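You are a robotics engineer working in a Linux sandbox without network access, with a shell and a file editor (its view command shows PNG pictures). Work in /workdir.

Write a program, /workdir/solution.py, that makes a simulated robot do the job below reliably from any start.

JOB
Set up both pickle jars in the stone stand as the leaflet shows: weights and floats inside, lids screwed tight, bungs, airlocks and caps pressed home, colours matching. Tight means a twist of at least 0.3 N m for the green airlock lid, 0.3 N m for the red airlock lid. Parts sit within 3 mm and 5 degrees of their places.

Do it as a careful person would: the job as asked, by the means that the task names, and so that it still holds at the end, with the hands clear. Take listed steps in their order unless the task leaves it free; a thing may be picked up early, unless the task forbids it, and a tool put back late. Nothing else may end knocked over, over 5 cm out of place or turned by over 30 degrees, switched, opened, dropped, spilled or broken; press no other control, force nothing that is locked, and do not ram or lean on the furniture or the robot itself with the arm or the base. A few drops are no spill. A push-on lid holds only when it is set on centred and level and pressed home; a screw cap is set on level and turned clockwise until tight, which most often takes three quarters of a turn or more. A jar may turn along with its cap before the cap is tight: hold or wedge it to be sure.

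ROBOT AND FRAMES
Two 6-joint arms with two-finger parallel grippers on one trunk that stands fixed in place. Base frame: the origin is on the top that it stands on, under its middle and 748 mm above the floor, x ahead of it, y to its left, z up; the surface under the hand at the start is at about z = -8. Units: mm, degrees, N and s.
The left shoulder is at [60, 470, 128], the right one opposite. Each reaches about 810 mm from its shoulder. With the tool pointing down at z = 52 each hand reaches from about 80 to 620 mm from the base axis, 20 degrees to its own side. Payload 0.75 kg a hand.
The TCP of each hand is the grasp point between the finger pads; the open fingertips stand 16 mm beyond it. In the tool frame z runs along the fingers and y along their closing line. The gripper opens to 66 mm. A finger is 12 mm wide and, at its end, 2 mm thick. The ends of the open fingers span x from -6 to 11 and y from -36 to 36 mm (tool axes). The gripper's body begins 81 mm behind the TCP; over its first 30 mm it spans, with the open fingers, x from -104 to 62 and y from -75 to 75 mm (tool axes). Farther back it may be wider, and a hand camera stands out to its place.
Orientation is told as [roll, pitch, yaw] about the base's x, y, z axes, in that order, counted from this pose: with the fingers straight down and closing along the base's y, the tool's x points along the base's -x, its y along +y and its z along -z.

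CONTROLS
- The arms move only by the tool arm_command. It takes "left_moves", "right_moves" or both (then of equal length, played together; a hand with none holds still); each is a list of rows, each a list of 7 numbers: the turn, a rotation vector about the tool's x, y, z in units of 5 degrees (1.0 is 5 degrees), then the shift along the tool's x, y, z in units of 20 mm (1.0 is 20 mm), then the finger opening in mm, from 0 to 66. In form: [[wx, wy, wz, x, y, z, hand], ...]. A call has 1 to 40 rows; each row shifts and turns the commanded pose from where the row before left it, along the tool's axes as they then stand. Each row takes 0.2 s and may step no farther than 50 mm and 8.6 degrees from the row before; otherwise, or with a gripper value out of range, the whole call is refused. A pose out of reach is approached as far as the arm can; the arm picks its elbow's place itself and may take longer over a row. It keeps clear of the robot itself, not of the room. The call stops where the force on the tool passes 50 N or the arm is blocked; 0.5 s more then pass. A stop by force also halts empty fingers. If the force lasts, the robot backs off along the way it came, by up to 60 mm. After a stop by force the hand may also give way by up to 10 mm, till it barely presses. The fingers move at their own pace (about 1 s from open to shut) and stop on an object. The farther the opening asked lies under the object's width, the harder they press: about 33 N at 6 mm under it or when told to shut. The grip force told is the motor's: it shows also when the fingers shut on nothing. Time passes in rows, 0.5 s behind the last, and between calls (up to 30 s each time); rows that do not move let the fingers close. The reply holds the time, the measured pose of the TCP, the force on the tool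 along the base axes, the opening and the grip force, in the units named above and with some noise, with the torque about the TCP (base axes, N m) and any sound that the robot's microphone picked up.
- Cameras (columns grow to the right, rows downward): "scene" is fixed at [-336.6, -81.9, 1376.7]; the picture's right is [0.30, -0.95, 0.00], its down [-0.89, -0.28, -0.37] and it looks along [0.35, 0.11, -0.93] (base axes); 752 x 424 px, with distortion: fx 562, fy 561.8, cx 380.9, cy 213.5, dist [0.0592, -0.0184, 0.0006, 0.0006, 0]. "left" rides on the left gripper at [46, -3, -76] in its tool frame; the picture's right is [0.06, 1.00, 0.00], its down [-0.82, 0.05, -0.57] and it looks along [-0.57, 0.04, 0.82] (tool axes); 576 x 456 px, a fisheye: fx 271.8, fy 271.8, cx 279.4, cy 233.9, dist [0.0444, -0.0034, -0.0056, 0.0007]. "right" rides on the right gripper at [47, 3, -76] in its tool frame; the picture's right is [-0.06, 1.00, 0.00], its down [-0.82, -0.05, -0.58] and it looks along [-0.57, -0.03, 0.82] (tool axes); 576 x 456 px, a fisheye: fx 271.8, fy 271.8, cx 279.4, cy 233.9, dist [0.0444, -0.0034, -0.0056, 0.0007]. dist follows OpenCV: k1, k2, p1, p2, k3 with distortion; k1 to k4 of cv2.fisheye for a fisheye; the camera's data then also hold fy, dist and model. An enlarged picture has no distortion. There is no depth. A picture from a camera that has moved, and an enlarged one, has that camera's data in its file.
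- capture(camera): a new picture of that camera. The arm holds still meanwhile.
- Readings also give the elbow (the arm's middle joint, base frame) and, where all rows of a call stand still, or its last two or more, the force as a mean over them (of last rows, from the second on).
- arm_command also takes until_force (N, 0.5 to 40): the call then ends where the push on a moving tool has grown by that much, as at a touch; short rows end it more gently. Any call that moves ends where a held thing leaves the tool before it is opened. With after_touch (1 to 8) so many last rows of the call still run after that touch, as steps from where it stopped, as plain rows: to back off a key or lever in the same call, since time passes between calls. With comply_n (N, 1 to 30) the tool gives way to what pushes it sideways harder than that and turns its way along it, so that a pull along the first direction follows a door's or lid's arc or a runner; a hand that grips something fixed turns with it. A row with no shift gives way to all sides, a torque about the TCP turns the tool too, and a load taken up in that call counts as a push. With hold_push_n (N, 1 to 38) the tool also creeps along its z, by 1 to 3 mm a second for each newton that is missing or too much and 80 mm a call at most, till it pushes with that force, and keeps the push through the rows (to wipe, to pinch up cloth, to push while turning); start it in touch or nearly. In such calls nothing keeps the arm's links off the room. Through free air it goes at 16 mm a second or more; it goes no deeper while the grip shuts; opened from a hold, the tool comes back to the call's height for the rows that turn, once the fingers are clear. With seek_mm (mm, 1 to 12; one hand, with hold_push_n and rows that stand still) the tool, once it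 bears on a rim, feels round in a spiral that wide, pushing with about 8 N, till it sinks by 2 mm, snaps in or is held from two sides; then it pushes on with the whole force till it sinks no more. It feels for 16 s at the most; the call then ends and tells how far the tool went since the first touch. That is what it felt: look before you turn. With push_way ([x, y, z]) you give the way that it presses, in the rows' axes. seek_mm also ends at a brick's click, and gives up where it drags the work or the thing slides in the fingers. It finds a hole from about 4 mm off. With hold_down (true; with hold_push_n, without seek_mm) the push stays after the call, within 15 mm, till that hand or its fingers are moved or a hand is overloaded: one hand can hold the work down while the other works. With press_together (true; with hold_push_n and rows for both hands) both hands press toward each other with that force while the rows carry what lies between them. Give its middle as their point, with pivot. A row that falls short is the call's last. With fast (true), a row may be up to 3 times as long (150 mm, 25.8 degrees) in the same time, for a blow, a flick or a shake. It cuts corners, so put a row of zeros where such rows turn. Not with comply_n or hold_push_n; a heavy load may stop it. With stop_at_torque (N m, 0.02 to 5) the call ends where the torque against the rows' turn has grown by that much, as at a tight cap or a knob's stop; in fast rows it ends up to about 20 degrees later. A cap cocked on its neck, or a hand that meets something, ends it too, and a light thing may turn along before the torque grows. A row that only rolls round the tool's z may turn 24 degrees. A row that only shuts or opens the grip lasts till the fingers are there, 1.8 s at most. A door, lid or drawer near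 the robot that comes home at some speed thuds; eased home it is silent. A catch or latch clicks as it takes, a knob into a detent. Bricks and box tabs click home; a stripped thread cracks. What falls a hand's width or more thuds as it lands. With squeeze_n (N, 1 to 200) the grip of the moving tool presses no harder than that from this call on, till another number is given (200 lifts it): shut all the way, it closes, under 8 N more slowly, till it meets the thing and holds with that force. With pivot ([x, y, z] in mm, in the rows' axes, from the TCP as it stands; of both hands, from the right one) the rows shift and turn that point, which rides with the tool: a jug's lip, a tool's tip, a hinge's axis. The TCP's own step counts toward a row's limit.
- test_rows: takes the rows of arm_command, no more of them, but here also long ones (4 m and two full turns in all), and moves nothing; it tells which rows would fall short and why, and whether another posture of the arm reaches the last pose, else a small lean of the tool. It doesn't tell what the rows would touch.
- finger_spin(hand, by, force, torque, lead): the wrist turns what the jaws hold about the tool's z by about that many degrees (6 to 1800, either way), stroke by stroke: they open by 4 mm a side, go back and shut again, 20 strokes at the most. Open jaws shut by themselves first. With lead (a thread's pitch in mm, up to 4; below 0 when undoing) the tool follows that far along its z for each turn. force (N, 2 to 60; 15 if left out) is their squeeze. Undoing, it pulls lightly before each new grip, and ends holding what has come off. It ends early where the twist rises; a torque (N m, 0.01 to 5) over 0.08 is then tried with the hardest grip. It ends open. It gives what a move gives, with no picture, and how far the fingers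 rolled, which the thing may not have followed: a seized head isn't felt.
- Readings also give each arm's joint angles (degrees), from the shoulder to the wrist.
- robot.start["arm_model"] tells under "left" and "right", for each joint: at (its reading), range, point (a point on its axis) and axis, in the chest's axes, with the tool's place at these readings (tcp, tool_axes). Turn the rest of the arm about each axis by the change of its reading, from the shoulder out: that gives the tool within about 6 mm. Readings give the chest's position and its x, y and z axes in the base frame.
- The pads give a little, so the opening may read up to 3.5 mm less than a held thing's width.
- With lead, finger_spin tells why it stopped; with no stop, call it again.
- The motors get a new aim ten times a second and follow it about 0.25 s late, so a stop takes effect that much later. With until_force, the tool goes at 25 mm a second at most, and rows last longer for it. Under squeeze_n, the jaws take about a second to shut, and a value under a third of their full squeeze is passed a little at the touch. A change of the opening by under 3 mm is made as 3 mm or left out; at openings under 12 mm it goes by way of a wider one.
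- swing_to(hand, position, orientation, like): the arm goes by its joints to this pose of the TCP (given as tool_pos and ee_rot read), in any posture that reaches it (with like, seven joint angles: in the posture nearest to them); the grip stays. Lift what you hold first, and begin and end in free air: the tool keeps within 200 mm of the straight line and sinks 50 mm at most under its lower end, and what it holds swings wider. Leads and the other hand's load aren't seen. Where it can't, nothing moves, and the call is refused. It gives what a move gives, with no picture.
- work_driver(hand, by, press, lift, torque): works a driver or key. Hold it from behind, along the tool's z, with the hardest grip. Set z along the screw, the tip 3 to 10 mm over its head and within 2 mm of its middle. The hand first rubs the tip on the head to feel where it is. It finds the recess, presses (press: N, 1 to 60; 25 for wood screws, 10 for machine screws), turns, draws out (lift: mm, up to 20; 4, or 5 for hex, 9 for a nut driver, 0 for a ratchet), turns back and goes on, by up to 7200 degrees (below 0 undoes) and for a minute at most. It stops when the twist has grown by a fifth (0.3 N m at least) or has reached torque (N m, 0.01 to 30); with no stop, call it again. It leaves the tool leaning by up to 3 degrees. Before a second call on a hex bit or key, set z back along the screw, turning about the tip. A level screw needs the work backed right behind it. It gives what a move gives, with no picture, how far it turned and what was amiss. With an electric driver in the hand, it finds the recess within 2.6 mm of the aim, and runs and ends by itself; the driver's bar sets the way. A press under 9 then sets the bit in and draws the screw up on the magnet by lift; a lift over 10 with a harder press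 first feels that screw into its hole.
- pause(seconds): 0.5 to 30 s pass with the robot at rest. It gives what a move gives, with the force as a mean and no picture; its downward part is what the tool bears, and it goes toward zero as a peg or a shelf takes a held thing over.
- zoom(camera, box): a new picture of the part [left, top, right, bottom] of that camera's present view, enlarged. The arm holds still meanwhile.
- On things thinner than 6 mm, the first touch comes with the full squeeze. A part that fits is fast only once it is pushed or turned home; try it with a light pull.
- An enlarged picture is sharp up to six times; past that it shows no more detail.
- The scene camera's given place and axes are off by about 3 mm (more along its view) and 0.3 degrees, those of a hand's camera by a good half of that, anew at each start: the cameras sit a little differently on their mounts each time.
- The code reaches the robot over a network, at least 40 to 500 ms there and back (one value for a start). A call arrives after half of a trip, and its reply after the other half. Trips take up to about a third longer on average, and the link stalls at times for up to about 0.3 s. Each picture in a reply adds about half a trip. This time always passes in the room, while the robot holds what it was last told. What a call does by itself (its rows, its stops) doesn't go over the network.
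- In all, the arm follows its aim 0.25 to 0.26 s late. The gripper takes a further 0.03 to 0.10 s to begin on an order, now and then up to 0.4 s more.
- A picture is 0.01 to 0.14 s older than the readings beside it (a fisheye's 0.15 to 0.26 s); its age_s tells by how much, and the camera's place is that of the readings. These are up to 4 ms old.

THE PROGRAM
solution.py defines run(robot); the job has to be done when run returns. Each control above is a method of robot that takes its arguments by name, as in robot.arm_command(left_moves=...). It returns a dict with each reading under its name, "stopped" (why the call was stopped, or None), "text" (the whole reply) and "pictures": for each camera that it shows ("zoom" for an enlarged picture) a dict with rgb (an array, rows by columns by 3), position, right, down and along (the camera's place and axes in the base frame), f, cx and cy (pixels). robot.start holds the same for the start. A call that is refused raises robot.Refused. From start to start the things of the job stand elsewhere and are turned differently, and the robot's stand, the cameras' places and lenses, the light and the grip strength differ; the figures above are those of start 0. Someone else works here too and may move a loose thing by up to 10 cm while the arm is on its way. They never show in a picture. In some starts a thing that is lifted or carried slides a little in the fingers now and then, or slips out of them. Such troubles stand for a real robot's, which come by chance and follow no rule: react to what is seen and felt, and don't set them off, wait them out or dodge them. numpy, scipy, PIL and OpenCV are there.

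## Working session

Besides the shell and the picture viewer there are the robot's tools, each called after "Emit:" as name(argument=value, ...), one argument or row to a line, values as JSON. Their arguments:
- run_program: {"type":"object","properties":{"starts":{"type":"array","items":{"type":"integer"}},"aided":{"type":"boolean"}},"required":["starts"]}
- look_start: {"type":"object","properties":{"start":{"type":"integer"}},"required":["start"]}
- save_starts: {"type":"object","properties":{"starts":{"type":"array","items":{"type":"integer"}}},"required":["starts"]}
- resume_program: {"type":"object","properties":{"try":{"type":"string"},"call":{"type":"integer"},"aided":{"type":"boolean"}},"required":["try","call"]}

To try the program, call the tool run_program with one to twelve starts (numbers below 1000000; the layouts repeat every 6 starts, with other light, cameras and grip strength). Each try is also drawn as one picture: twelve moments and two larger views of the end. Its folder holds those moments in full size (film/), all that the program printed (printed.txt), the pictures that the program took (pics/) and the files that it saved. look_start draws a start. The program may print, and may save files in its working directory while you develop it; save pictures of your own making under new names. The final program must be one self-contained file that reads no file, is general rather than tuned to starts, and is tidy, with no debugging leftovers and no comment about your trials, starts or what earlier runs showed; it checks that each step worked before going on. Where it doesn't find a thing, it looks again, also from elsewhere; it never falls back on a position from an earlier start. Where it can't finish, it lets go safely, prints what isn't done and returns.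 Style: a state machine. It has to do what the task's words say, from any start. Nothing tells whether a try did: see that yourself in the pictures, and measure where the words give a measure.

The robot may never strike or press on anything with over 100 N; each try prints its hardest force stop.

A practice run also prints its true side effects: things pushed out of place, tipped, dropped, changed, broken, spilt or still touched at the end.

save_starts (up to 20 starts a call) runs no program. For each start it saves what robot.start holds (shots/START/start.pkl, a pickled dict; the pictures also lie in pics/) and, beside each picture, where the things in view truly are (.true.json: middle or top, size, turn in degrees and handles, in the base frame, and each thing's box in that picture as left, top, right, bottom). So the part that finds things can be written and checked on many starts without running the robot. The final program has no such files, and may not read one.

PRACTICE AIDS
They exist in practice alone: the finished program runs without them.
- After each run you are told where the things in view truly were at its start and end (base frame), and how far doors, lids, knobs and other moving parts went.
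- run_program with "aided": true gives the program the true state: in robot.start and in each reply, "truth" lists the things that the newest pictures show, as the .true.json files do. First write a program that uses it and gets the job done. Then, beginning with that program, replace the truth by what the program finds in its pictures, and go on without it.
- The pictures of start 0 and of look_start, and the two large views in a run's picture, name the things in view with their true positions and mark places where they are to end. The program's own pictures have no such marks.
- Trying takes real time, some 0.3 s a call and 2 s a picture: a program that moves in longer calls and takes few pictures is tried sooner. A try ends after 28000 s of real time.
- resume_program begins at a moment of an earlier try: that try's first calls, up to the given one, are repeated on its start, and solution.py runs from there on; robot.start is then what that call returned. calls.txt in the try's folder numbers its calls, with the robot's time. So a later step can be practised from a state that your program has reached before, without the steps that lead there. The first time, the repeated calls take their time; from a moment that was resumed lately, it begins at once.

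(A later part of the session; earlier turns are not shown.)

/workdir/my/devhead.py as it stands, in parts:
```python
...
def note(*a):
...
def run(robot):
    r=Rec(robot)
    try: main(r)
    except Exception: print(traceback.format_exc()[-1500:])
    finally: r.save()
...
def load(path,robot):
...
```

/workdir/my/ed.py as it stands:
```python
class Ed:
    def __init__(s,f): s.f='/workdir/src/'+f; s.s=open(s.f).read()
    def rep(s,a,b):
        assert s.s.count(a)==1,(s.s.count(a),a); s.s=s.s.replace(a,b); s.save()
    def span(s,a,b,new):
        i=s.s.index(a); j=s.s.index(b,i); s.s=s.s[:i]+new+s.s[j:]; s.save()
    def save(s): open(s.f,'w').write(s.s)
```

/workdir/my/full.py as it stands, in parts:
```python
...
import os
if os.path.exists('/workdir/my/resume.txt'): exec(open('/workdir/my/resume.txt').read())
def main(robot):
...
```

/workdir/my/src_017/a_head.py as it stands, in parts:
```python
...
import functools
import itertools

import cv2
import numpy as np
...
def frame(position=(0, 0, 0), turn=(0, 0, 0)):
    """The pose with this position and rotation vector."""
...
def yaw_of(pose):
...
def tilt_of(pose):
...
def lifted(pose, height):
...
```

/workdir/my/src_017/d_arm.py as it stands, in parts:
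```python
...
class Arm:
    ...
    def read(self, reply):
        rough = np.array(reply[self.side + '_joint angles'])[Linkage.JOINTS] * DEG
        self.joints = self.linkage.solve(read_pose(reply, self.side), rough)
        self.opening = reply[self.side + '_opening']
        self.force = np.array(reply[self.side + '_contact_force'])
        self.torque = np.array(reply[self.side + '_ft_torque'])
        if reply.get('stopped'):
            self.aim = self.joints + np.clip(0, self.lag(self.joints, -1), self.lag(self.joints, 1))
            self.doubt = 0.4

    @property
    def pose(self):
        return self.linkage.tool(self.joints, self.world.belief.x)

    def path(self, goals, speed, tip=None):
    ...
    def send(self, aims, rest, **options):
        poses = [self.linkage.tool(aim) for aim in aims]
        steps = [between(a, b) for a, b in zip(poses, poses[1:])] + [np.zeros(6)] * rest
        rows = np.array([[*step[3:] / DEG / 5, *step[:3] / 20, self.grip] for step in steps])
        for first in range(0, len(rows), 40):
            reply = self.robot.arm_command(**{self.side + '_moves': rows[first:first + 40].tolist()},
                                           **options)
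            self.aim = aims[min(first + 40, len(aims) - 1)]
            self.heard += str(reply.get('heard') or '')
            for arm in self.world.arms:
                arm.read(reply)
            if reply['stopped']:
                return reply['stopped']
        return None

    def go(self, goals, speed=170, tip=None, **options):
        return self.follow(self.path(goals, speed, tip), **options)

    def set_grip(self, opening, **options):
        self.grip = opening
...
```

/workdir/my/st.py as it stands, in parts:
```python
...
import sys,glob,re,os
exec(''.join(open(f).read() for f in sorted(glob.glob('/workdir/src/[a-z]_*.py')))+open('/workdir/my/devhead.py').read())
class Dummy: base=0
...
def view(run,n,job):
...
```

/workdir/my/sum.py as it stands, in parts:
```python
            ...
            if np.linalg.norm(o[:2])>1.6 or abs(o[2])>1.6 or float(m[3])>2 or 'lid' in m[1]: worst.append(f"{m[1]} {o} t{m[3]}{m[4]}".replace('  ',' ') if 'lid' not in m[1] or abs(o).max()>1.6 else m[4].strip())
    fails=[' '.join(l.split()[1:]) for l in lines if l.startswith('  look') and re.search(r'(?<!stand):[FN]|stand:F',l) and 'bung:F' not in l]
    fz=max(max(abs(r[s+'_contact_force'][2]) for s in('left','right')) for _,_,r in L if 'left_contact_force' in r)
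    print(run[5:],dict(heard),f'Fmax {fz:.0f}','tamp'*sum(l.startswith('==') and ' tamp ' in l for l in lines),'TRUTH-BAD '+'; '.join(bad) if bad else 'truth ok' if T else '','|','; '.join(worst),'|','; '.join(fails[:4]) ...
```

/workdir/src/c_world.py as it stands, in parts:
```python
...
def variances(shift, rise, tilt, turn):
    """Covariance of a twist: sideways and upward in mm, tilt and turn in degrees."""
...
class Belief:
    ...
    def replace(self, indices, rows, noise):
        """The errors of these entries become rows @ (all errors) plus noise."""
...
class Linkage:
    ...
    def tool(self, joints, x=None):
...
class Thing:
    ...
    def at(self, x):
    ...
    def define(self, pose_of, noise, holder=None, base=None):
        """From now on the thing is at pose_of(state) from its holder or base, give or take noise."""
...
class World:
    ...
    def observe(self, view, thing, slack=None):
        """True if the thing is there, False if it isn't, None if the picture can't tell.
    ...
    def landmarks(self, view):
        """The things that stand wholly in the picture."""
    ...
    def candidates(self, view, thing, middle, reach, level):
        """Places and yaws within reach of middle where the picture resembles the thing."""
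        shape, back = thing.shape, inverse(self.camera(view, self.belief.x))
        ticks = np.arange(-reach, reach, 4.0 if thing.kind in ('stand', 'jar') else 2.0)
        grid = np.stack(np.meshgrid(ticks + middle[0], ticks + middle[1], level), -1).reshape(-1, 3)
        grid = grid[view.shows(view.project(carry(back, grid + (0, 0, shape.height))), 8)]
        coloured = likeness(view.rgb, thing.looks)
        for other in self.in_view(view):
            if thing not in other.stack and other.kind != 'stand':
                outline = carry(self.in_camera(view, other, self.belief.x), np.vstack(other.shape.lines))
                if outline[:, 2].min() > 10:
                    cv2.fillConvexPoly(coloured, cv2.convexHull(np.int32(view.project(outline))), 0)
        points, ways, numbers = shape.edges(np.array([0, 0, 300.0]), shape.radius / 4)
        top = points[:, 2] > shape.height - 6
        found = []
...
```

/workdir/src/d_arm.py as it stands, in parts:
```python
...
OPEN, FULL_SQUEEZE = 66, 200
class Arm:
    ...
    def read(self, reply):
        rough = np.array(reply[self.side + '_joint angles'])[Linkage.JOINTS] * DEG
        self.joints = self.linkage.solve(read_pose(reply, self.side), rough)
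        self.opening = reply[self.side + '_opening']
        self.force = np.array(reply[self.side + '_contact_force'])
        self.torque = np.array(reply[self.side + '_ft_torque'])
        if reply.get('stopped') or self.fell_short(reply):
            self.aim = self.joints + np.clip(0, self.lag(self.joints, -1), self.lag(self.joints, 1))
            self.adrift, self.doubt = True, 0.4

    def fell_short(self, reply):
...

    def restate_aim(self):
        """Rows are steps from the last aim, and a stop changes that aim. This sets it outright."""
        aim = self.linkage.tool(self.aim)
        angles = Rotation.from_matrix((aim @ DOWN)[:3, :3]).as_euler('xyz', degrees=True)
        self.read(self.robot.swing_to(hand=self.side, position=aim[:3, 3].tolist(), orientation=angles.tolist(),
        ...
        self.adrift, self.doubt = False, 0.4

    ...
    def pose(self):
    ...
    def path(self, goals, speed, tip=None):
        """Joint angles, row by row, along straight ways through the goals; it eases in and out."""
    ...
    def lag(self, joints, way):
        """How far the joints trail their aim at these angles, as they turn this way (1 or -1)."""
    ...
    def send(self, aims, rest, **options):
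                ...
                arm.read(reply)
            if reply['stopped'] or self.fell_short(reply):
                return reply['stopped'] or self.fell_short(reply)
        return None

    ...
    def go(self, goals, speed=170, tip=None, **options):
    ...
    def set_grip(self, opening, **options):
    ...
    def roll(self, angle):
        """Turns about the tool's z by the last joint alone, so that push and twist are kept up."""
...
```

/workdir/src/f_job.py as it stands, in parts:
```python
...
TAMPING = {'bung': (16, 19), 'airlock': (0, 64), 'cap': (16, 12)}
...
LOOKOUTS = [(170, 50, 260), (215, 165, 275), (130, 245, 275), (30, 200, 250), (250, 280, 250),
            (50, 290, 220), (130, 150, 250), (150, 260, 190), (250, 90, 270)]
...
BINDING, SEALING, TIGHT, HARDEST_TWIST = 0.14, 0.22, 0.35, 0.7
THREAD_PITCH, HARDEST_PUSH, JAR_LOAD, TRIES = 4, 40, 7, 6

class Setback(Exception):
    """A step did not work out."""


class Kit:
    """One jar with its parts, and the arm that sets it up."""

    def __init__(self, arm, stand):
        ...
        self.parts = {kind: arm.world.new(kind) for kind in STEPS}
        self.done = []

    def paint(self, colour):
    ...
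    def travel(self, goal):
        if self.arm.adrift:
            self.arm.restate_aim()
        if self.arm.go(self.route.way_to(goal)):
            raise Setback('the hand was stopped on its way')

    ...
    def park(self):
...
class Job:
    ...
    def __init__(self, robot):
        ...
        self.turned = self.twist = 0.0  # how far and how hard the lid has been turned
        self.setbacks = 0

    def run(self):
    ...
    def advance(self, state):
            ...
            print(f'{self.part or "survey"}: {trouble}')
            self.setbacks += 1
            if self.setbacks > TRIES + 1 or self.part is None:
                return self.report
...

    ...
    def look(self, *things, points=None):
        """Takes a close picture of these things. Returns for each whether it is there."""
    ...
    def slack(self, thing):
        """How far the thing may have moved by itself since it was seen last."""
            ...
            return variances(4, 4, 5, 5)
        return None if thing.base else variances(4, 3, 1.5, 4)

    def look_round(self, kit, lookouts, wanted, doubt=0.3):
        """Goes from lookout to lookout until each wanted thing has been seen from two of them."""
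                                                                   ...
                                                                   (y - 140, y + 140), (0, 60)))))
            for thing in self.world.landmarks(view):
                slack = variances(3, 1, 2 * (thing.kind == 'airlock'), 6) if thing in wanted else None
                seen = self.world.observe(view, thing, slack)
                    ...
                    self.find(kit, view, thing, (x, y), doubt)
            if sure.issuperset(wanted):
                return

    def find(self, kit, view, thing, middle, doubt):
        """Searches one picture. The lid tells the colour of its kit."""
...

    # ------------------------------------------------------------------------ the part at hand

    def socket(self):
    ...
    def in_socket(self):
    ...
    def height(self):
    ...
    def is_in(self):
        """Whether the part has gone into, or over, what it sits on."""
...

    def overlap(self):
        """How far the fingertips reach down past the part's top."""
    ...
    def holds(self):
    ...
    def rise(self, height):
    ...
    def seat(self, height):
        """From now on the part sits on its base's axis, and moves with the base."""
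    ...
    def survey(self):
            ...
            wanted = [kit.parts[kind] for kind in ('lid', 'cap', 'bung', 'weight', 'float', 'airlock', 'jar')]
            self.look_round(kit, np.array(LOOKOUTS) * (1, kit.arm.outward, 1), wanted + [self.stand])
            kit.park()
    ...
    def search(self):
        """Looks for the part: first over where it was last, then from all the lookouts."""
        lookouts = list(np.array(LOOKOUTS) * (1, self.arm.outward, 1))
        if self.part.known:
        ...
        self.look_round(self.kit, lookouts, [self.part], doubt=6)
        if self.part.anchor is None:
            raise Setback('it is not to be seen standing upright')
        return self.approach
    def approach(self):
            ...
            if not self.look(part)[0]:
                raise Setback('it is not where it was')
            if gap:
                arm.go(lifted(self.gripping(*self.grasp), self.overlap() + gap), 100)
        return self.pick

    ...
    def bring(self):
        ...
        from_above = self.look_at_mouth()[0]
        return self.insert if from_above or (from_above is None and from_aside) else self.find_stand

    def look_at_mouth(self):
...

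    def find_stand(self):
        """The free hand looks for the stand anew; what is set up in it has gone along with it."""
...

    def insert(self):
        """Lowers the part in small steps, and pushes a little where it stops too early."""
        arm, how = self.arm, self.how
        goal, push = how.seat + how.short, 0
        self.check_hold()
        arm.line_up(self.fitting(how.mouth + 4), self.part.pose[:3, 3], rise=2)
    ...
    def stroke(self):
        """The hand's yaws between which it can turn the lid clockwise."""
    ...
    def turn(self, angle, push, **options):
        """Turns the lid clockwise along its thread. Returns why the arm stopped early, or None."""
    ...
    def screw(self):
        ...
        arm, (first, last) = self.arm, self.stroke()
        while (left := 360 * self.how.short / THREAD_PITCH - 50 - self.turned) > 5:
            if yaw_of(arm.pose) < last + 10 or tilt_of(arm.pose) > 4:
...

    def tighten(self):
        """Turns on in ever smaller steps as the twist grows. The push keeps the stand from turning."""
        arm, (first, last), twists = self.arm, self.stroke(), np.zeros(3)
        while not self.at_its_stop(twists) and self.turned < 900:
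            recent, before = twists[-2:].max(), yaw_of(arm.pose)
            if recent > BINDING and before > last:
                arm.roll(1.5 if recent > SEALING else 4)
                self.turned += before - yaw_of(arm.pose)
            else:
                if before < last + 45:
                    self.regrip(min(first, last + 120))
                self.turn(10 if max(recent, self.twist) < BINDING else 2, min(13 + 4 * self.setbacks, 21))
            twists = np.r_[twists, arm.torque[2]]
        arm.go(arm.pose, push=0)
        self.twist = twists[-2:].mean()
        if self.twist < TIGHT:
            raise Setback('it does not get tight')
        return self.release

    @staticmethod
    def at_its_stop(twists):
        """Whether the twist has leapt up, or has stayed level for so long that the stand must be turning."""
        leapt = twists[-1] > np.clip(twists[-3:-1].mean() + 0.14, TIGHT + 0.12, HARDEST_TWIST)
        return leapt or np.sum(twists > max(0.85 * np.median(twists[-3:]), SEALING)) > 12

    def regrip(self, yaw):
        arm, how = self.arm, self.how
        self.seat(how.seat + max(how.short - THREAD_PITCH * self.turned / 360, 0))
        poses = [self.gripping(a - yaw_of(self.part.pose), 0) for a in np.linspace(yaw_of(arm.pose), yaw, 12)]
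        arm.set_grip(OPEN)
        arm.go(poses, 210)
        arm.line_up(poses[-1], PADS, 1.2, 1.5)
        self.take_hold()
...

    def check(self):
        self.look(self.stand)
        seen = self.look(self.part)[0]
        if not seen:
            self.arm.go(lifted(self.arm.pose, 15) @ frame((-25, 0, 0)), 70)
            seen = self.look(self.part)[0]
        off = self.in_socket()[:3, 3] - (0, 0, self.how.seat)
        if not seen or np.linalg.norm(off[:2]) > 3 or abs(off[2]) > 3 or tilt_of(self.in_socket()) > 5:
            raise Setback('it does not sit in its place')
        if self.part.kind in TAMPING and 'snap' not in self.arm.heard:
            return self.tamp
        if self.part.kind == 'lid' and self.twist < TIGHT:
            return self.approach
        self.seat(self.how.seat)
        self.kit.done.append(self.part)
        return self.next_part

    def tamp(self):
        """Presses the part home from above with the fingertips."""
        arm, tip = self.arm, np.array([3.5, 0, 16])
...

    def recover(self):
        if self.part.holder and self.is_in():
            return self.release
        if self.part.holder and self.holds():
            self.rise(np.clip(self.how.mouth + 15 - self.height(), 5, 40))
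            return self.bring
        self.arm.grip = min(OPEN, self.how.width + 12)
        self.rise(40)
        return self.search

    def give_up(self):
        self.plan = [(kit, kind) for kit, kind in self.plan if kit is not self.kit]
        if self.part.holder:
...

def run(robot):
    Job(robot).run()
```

```bash
cd /workdir && cat > /tmp/e6.py <<'E'
import sys; sys.path.insert(0,'/workdir/my')
from ed import Ed
e=Ed('d_arm.py')
e.span("        if reply.get('stopped') or","    def restate_aim",'''        if reply.get('stopped'):
            self.guess_aim()

    def guess_aim(self):
        self.aim = self.joints + np.clip(0, self.lag(self.joints, -1), self.lag(self.joints, 1))
        self.adrift, self.doubt = True, 0.4

''')
e.rep('''        aim = self.linkage.tool(self.aim)
        angles''','''        if not self.adrift:
            return
        aim = self.linkage.tool(self.aim)
        angles''')
e.rep('''            if reply['stopped'] or self.fell_short(reply):
                return reply['stopped'] or self.fell_short(reply)
''','''            if reply['stopped']:
                return reply['stopped']
            if short := re.search(r'out of reach.*short by ([\\d.]+) mm', reply['text']):
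                self.adrift = True
                if float(short[1]) > 2:
                    self.guess_aim()
                    return 'out of reach'
''')
Ed('a_head.py').rep("import itertools\n","import itertools\nimport re\n")
e=Ed('c_world.py')
e.rep('''        coloured = likeness''','''        if thing.kind != 'stand':
            grid = grid[grid[:, 1] * view.arm.outward > 0]
        coloured = likeness''')
e=Ed('f_job.py')
e.rep("        if self.arm.adrift:\n            self.arm.restate_aim()\n","        self.arm.restate_aim()\n")
e.span("            for thing in self.world.landmarks(view):\n                slack","            if sure.issuperset",'''            seen = {thing: self.world.observe(view, thing, self.slack(thing) if thing in wanted else None)
                    for thing in self.world.landmarks(view)}
            sure.update(filter(seen.get, seen))
            for thing in wanted:
                if not thing.known or (seen.get(thing) is False and thing not in sure):
                    thing.anchor = None
                    self.find(kit, view, thing, (x, y), doubt)
''')
e.rep("        return None if thing.base else variances(4, 3, 1.5, 4)","""        if thing is self.part and not thing.base:
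            return variances(4, 3, 1.5, 4)
        return None if thing.base else variances(3, 1, 2 * (thing.kind == 'airlock'), 6)""")
e.rep("        return self.insert if from_above or (from_above is None and from_aside) else self.find_stand\n",
'''        if from_above or (from_above is None and from_aside):
            return self.insert
        kit.park()
        self.find_stand(*(other for other in self.kits if other is not kit))
        raise Setback('its place was not where it had been')
''')
e.span("    def find_stand","    def insert",'''''')
e.rep('''    # ------------------------------------------------------------------------ the part at hand
''','''    def find_stand(self, kit):
        """An empty hand looks for the stand anew; what is set up in it has gone along with it."""
        old = self.stand.pose
        self.stand.anchor = None
        self.look_round(kit, sorted(kit.lookouts, key=lambda at: abs(at[1]))[:4], [self.stand])
        if not self.stand.known:
            self.stand.define(lambda x: old, variances(4, 2, 0.3, 3))
        kit.park()

    # ------------------------------------------------------------------------ the part at hand
''')
e.rep("        self.done = []\n","        self.lookouts, self.done = np.array(LOOKOUTS) * (1, arm.outward, 1), []\n")
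e.rep("self.look_round(kit, np.array(LOOKOUTS) * (1, kit.arm.outward, 1), wanted + [self.stand])","self.look_round(kit, kit.lookouts, [self.stand, *wanted])")
e.rep("lookouts = list(np.array(LOOKOUTS) * (1, self.arm.outward, 1))","lookouts = list(self.kit.lookouts)")
E
python3 /tmp/e6.py; python3 - <<'E'
import glob,json,collections
C=collections.Counter()
for f in glob.glob('/workdir/shots/*/pics/*.true.json'):
    d=json.load(open(f)); d=d if isinstance(d,list) else d.get('things',d)
    for t in d:
        if 'tilt' in t: C[t['name'].split()[-1],t['tilt']]+=1
print(C)
E
```

```text
Counter({('jar', 0): 120, ('weight', 0): 120, ('lid', 0): 120, ('bung', 0): 120, ('airlock', 0): 120, ('float', 0): 117, ('cap', 0): 117, ('stand', 0): 60, ('leaflet', 0): 54, ('board', 0): 6})
```

```bash
cd /workdir && cat > /tmp/e7.py <<'E'
import sys; sys.path.insert(0,'/workdir/my')
from ed import Ed
e=Ed('f_job.py')
e.rep('''    def overlap(self)''','''    def sits_right(self):
        off = self.in_socket()[:3, 3] - (0, 0, self.how.seat)
        return np.linalg.norm(off[:2]) < 3 and abs(off[2]) < 3 and tilt_of(self.in_socket()) < 5

    def is_fast(self):
        if self.part.kind == 'lid':
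            return self.twist > TIGHT
        return self.part.kind not in TAMPING or 'snap' in self.arm.heard

    def overlap(self)''')
e.rep('''gap), 100)
        return self.pick''','''gap), 100)
        return self.check if self.sits_right() and self.is_fast() else self.pick''')
e.span("    def tighten","    def regrip",'''    def tighten(self):
        """Turns on in ever smaller steps as the twist grows. The push keeps the stand from turning."""
        arm, (first, last), twists = self.arm, self.stroke(), np.zeros(3)
        while not self.at_its_stop(twists) and self.turned < 900:
            recent, before = twists[-2:].max(), yaw_of(arm.pose)
            if recent > BINDING and before > last:
                arm.roll(1.5 if recent > SEALING else 4)
                self.turned += before - yaw_of(arm.pose)
            elif len(twists) > 4 and self.turned < FREE_THREAD - 30:
                return self.screw
            else:
                if before < last + 45:
                    self.regrip(min(first, last + 120))
                self.turn(10 if max(recent, self.twist) < BINDING else 2, min(13 + 4 * self.setbacks, 21))
            twists = np.r_[twists, arm.torque[2]]
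        arm.go(arm.pose, push=0)
        self.twist = twists[-2:].mean()
        if self.twist < BINDING:
            self.turned = 0
        if not self.is_fast():
            raise Setback('it does not get tight')
        return self.release

    @staticmethod
    def at_its_stop(twists):
        """Whether the twist has leapt up, or the seal has been squeezed for all of its way."""
        leapt = twists[-1] > np.clip(twists[-4:-1].mean() + 0.14, TIGHT + 0.12, HARDEST_TWIST)
        return leapt or np.sum(twists > SEALING) > 18

''')
e.rep("360 * self.how.short / THREAD_PITCH - 50 - self.turned","FREE_THREAD - self.turned")
e.rep("THREAD_PITCH, HARDEST_PUSH, JAR_LOAD, TRIES = 4, 40, 7, 6","THREAD_PITCH, FREE_THREAD = 4, 490  # mm a turn; degrees that a lid runs before its seal drags\nHARDEST_PUSH, JAR_LOAD, TRIES = 40, 7, 6")
e.rep('''        arm, how = self.arm, self.how
        self.seat(how.seat + max''','''        arm, how = self.arm, self.how
        arm.go(arm.pose, push=0)
        self.seat(how.seat + max''')
e.rep('''        arm.set_grip(OPEN)
        arm.go(poses, 210)''','''        arm.set_grip(OPEN)
        arm.restate_aim()
        arm.go(poses, 210)''')
e.span("    def check(self)","    def tamp",'''    def check(self):
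        stand_seen, seen = self.look(self.stand)[0], self.look(self.part)[0]
        if not (seen and self.sits_right()):
            self.arm.go(lifted(self.arm.pose, 15) @ frame((-25, 0, 0)), 70)
            stand_seen, seen = self.look(self.stand)[0] or stand_seen, self.look(self.part)[0] or seen
        if not seen:
            self.part.lost = True
            raise Setback('it is not to be seen in its place')
        if not self.sits_right():
            if not stand_seen:
                self.find_stand(self.kit)
            raise Setback('it does not sit right')
        if not self.is_fast():
            return self.tamp if self.part.kind in TAMPING else self.approach
        self.seat(self.how.seat)
        self.kit.done.append(self.part)
        return self.next_part

''')
e.span("    def recover(self)","    def give_up",'''    def recover(self):
        """Goes on from wherever the part is now."""
        if self.part.holder and self.holds() and not self.is_in():
            self.rise(np.clip(self.how.mouth + 15 - self.height(), 5, 40))
            return self.bring
        if self.part.holder and np.linalg.norm(self.in_socket()[:2, 3]) < 8:
            return self.release
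        self.arm.set_grip(min(OPEN, self.how.width + 12))
        self.rise(np.clip(260 - self.arm.pose[2, 3], 0, 40))
        return self.search if self.part.holder or self.lost else self.approach

''')
e.rep("            self.part.lost = True\n            raise Setback(","            raise Lost(")
e.rep("raise Setback('it is not where it was')","raise Lost('it is not where it was')")
e.rep("raise Setback('it is not to be seen standing upright')","raise Lost('it is not to be seen standing upright')")
e.rep('''    """A step did not work out."""
''','''    """A step did not work out."""


class Lost(Setback):
    """The part has to be looked for."""
''')
e.rep("            self.setbacks += 1\n","            self.setbacks, self.lost = self.setbacks + 1, isinstance(trouble, Lost)\n")
e.rep("        self.setbacks = 0\n","        self.setbacks, self.lost = 0, False\n")
e.rep("self.search if self.part.holder or self.lost else","self.search if self.part.holder or self.lost or not self.part.known else")
e.rep("        if self.part.anchor is None:","        if not self.part.known:")
E
python3 /tmp/e7.py; my/build.sh my/full.py; sed -i "s/ and 'bung:F' not in l\]/ and not re.search('bung:[FN]|airlock:N',l)]/" my/sum.py
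python3 - <<'E'
# dev build prints nothing but the last line, to keep replies short
s=open('/workdir/my/devhead.py').read()
if 'def print' not in s:
    s=s.replace("def run(robot):","import builtins\ndef print(*a):\n    note('!!',*a)\n    if not str(a[0]).startswith(('green','red')): builtins.print(str(a[0])[-300:])\ndef run(robot):").replace("format_exc()[-1500:]","format_exc()")
open('/workdir/my/devhead.py','w').write(s)
s=open('/workdir/my/sum.py').read()
s=s.replace("[l.split()[-1] for l in lines if 'SETBACK' in l])","[b.split()[-1]+a[2:] for a,b in zip(lines,lines[1:]) if 'SETBACK' in b][:5])")
open('/workdir/my/sum.py','w').write(s)
E
my/build.sh my/full.py
```

```text
(no output)
```

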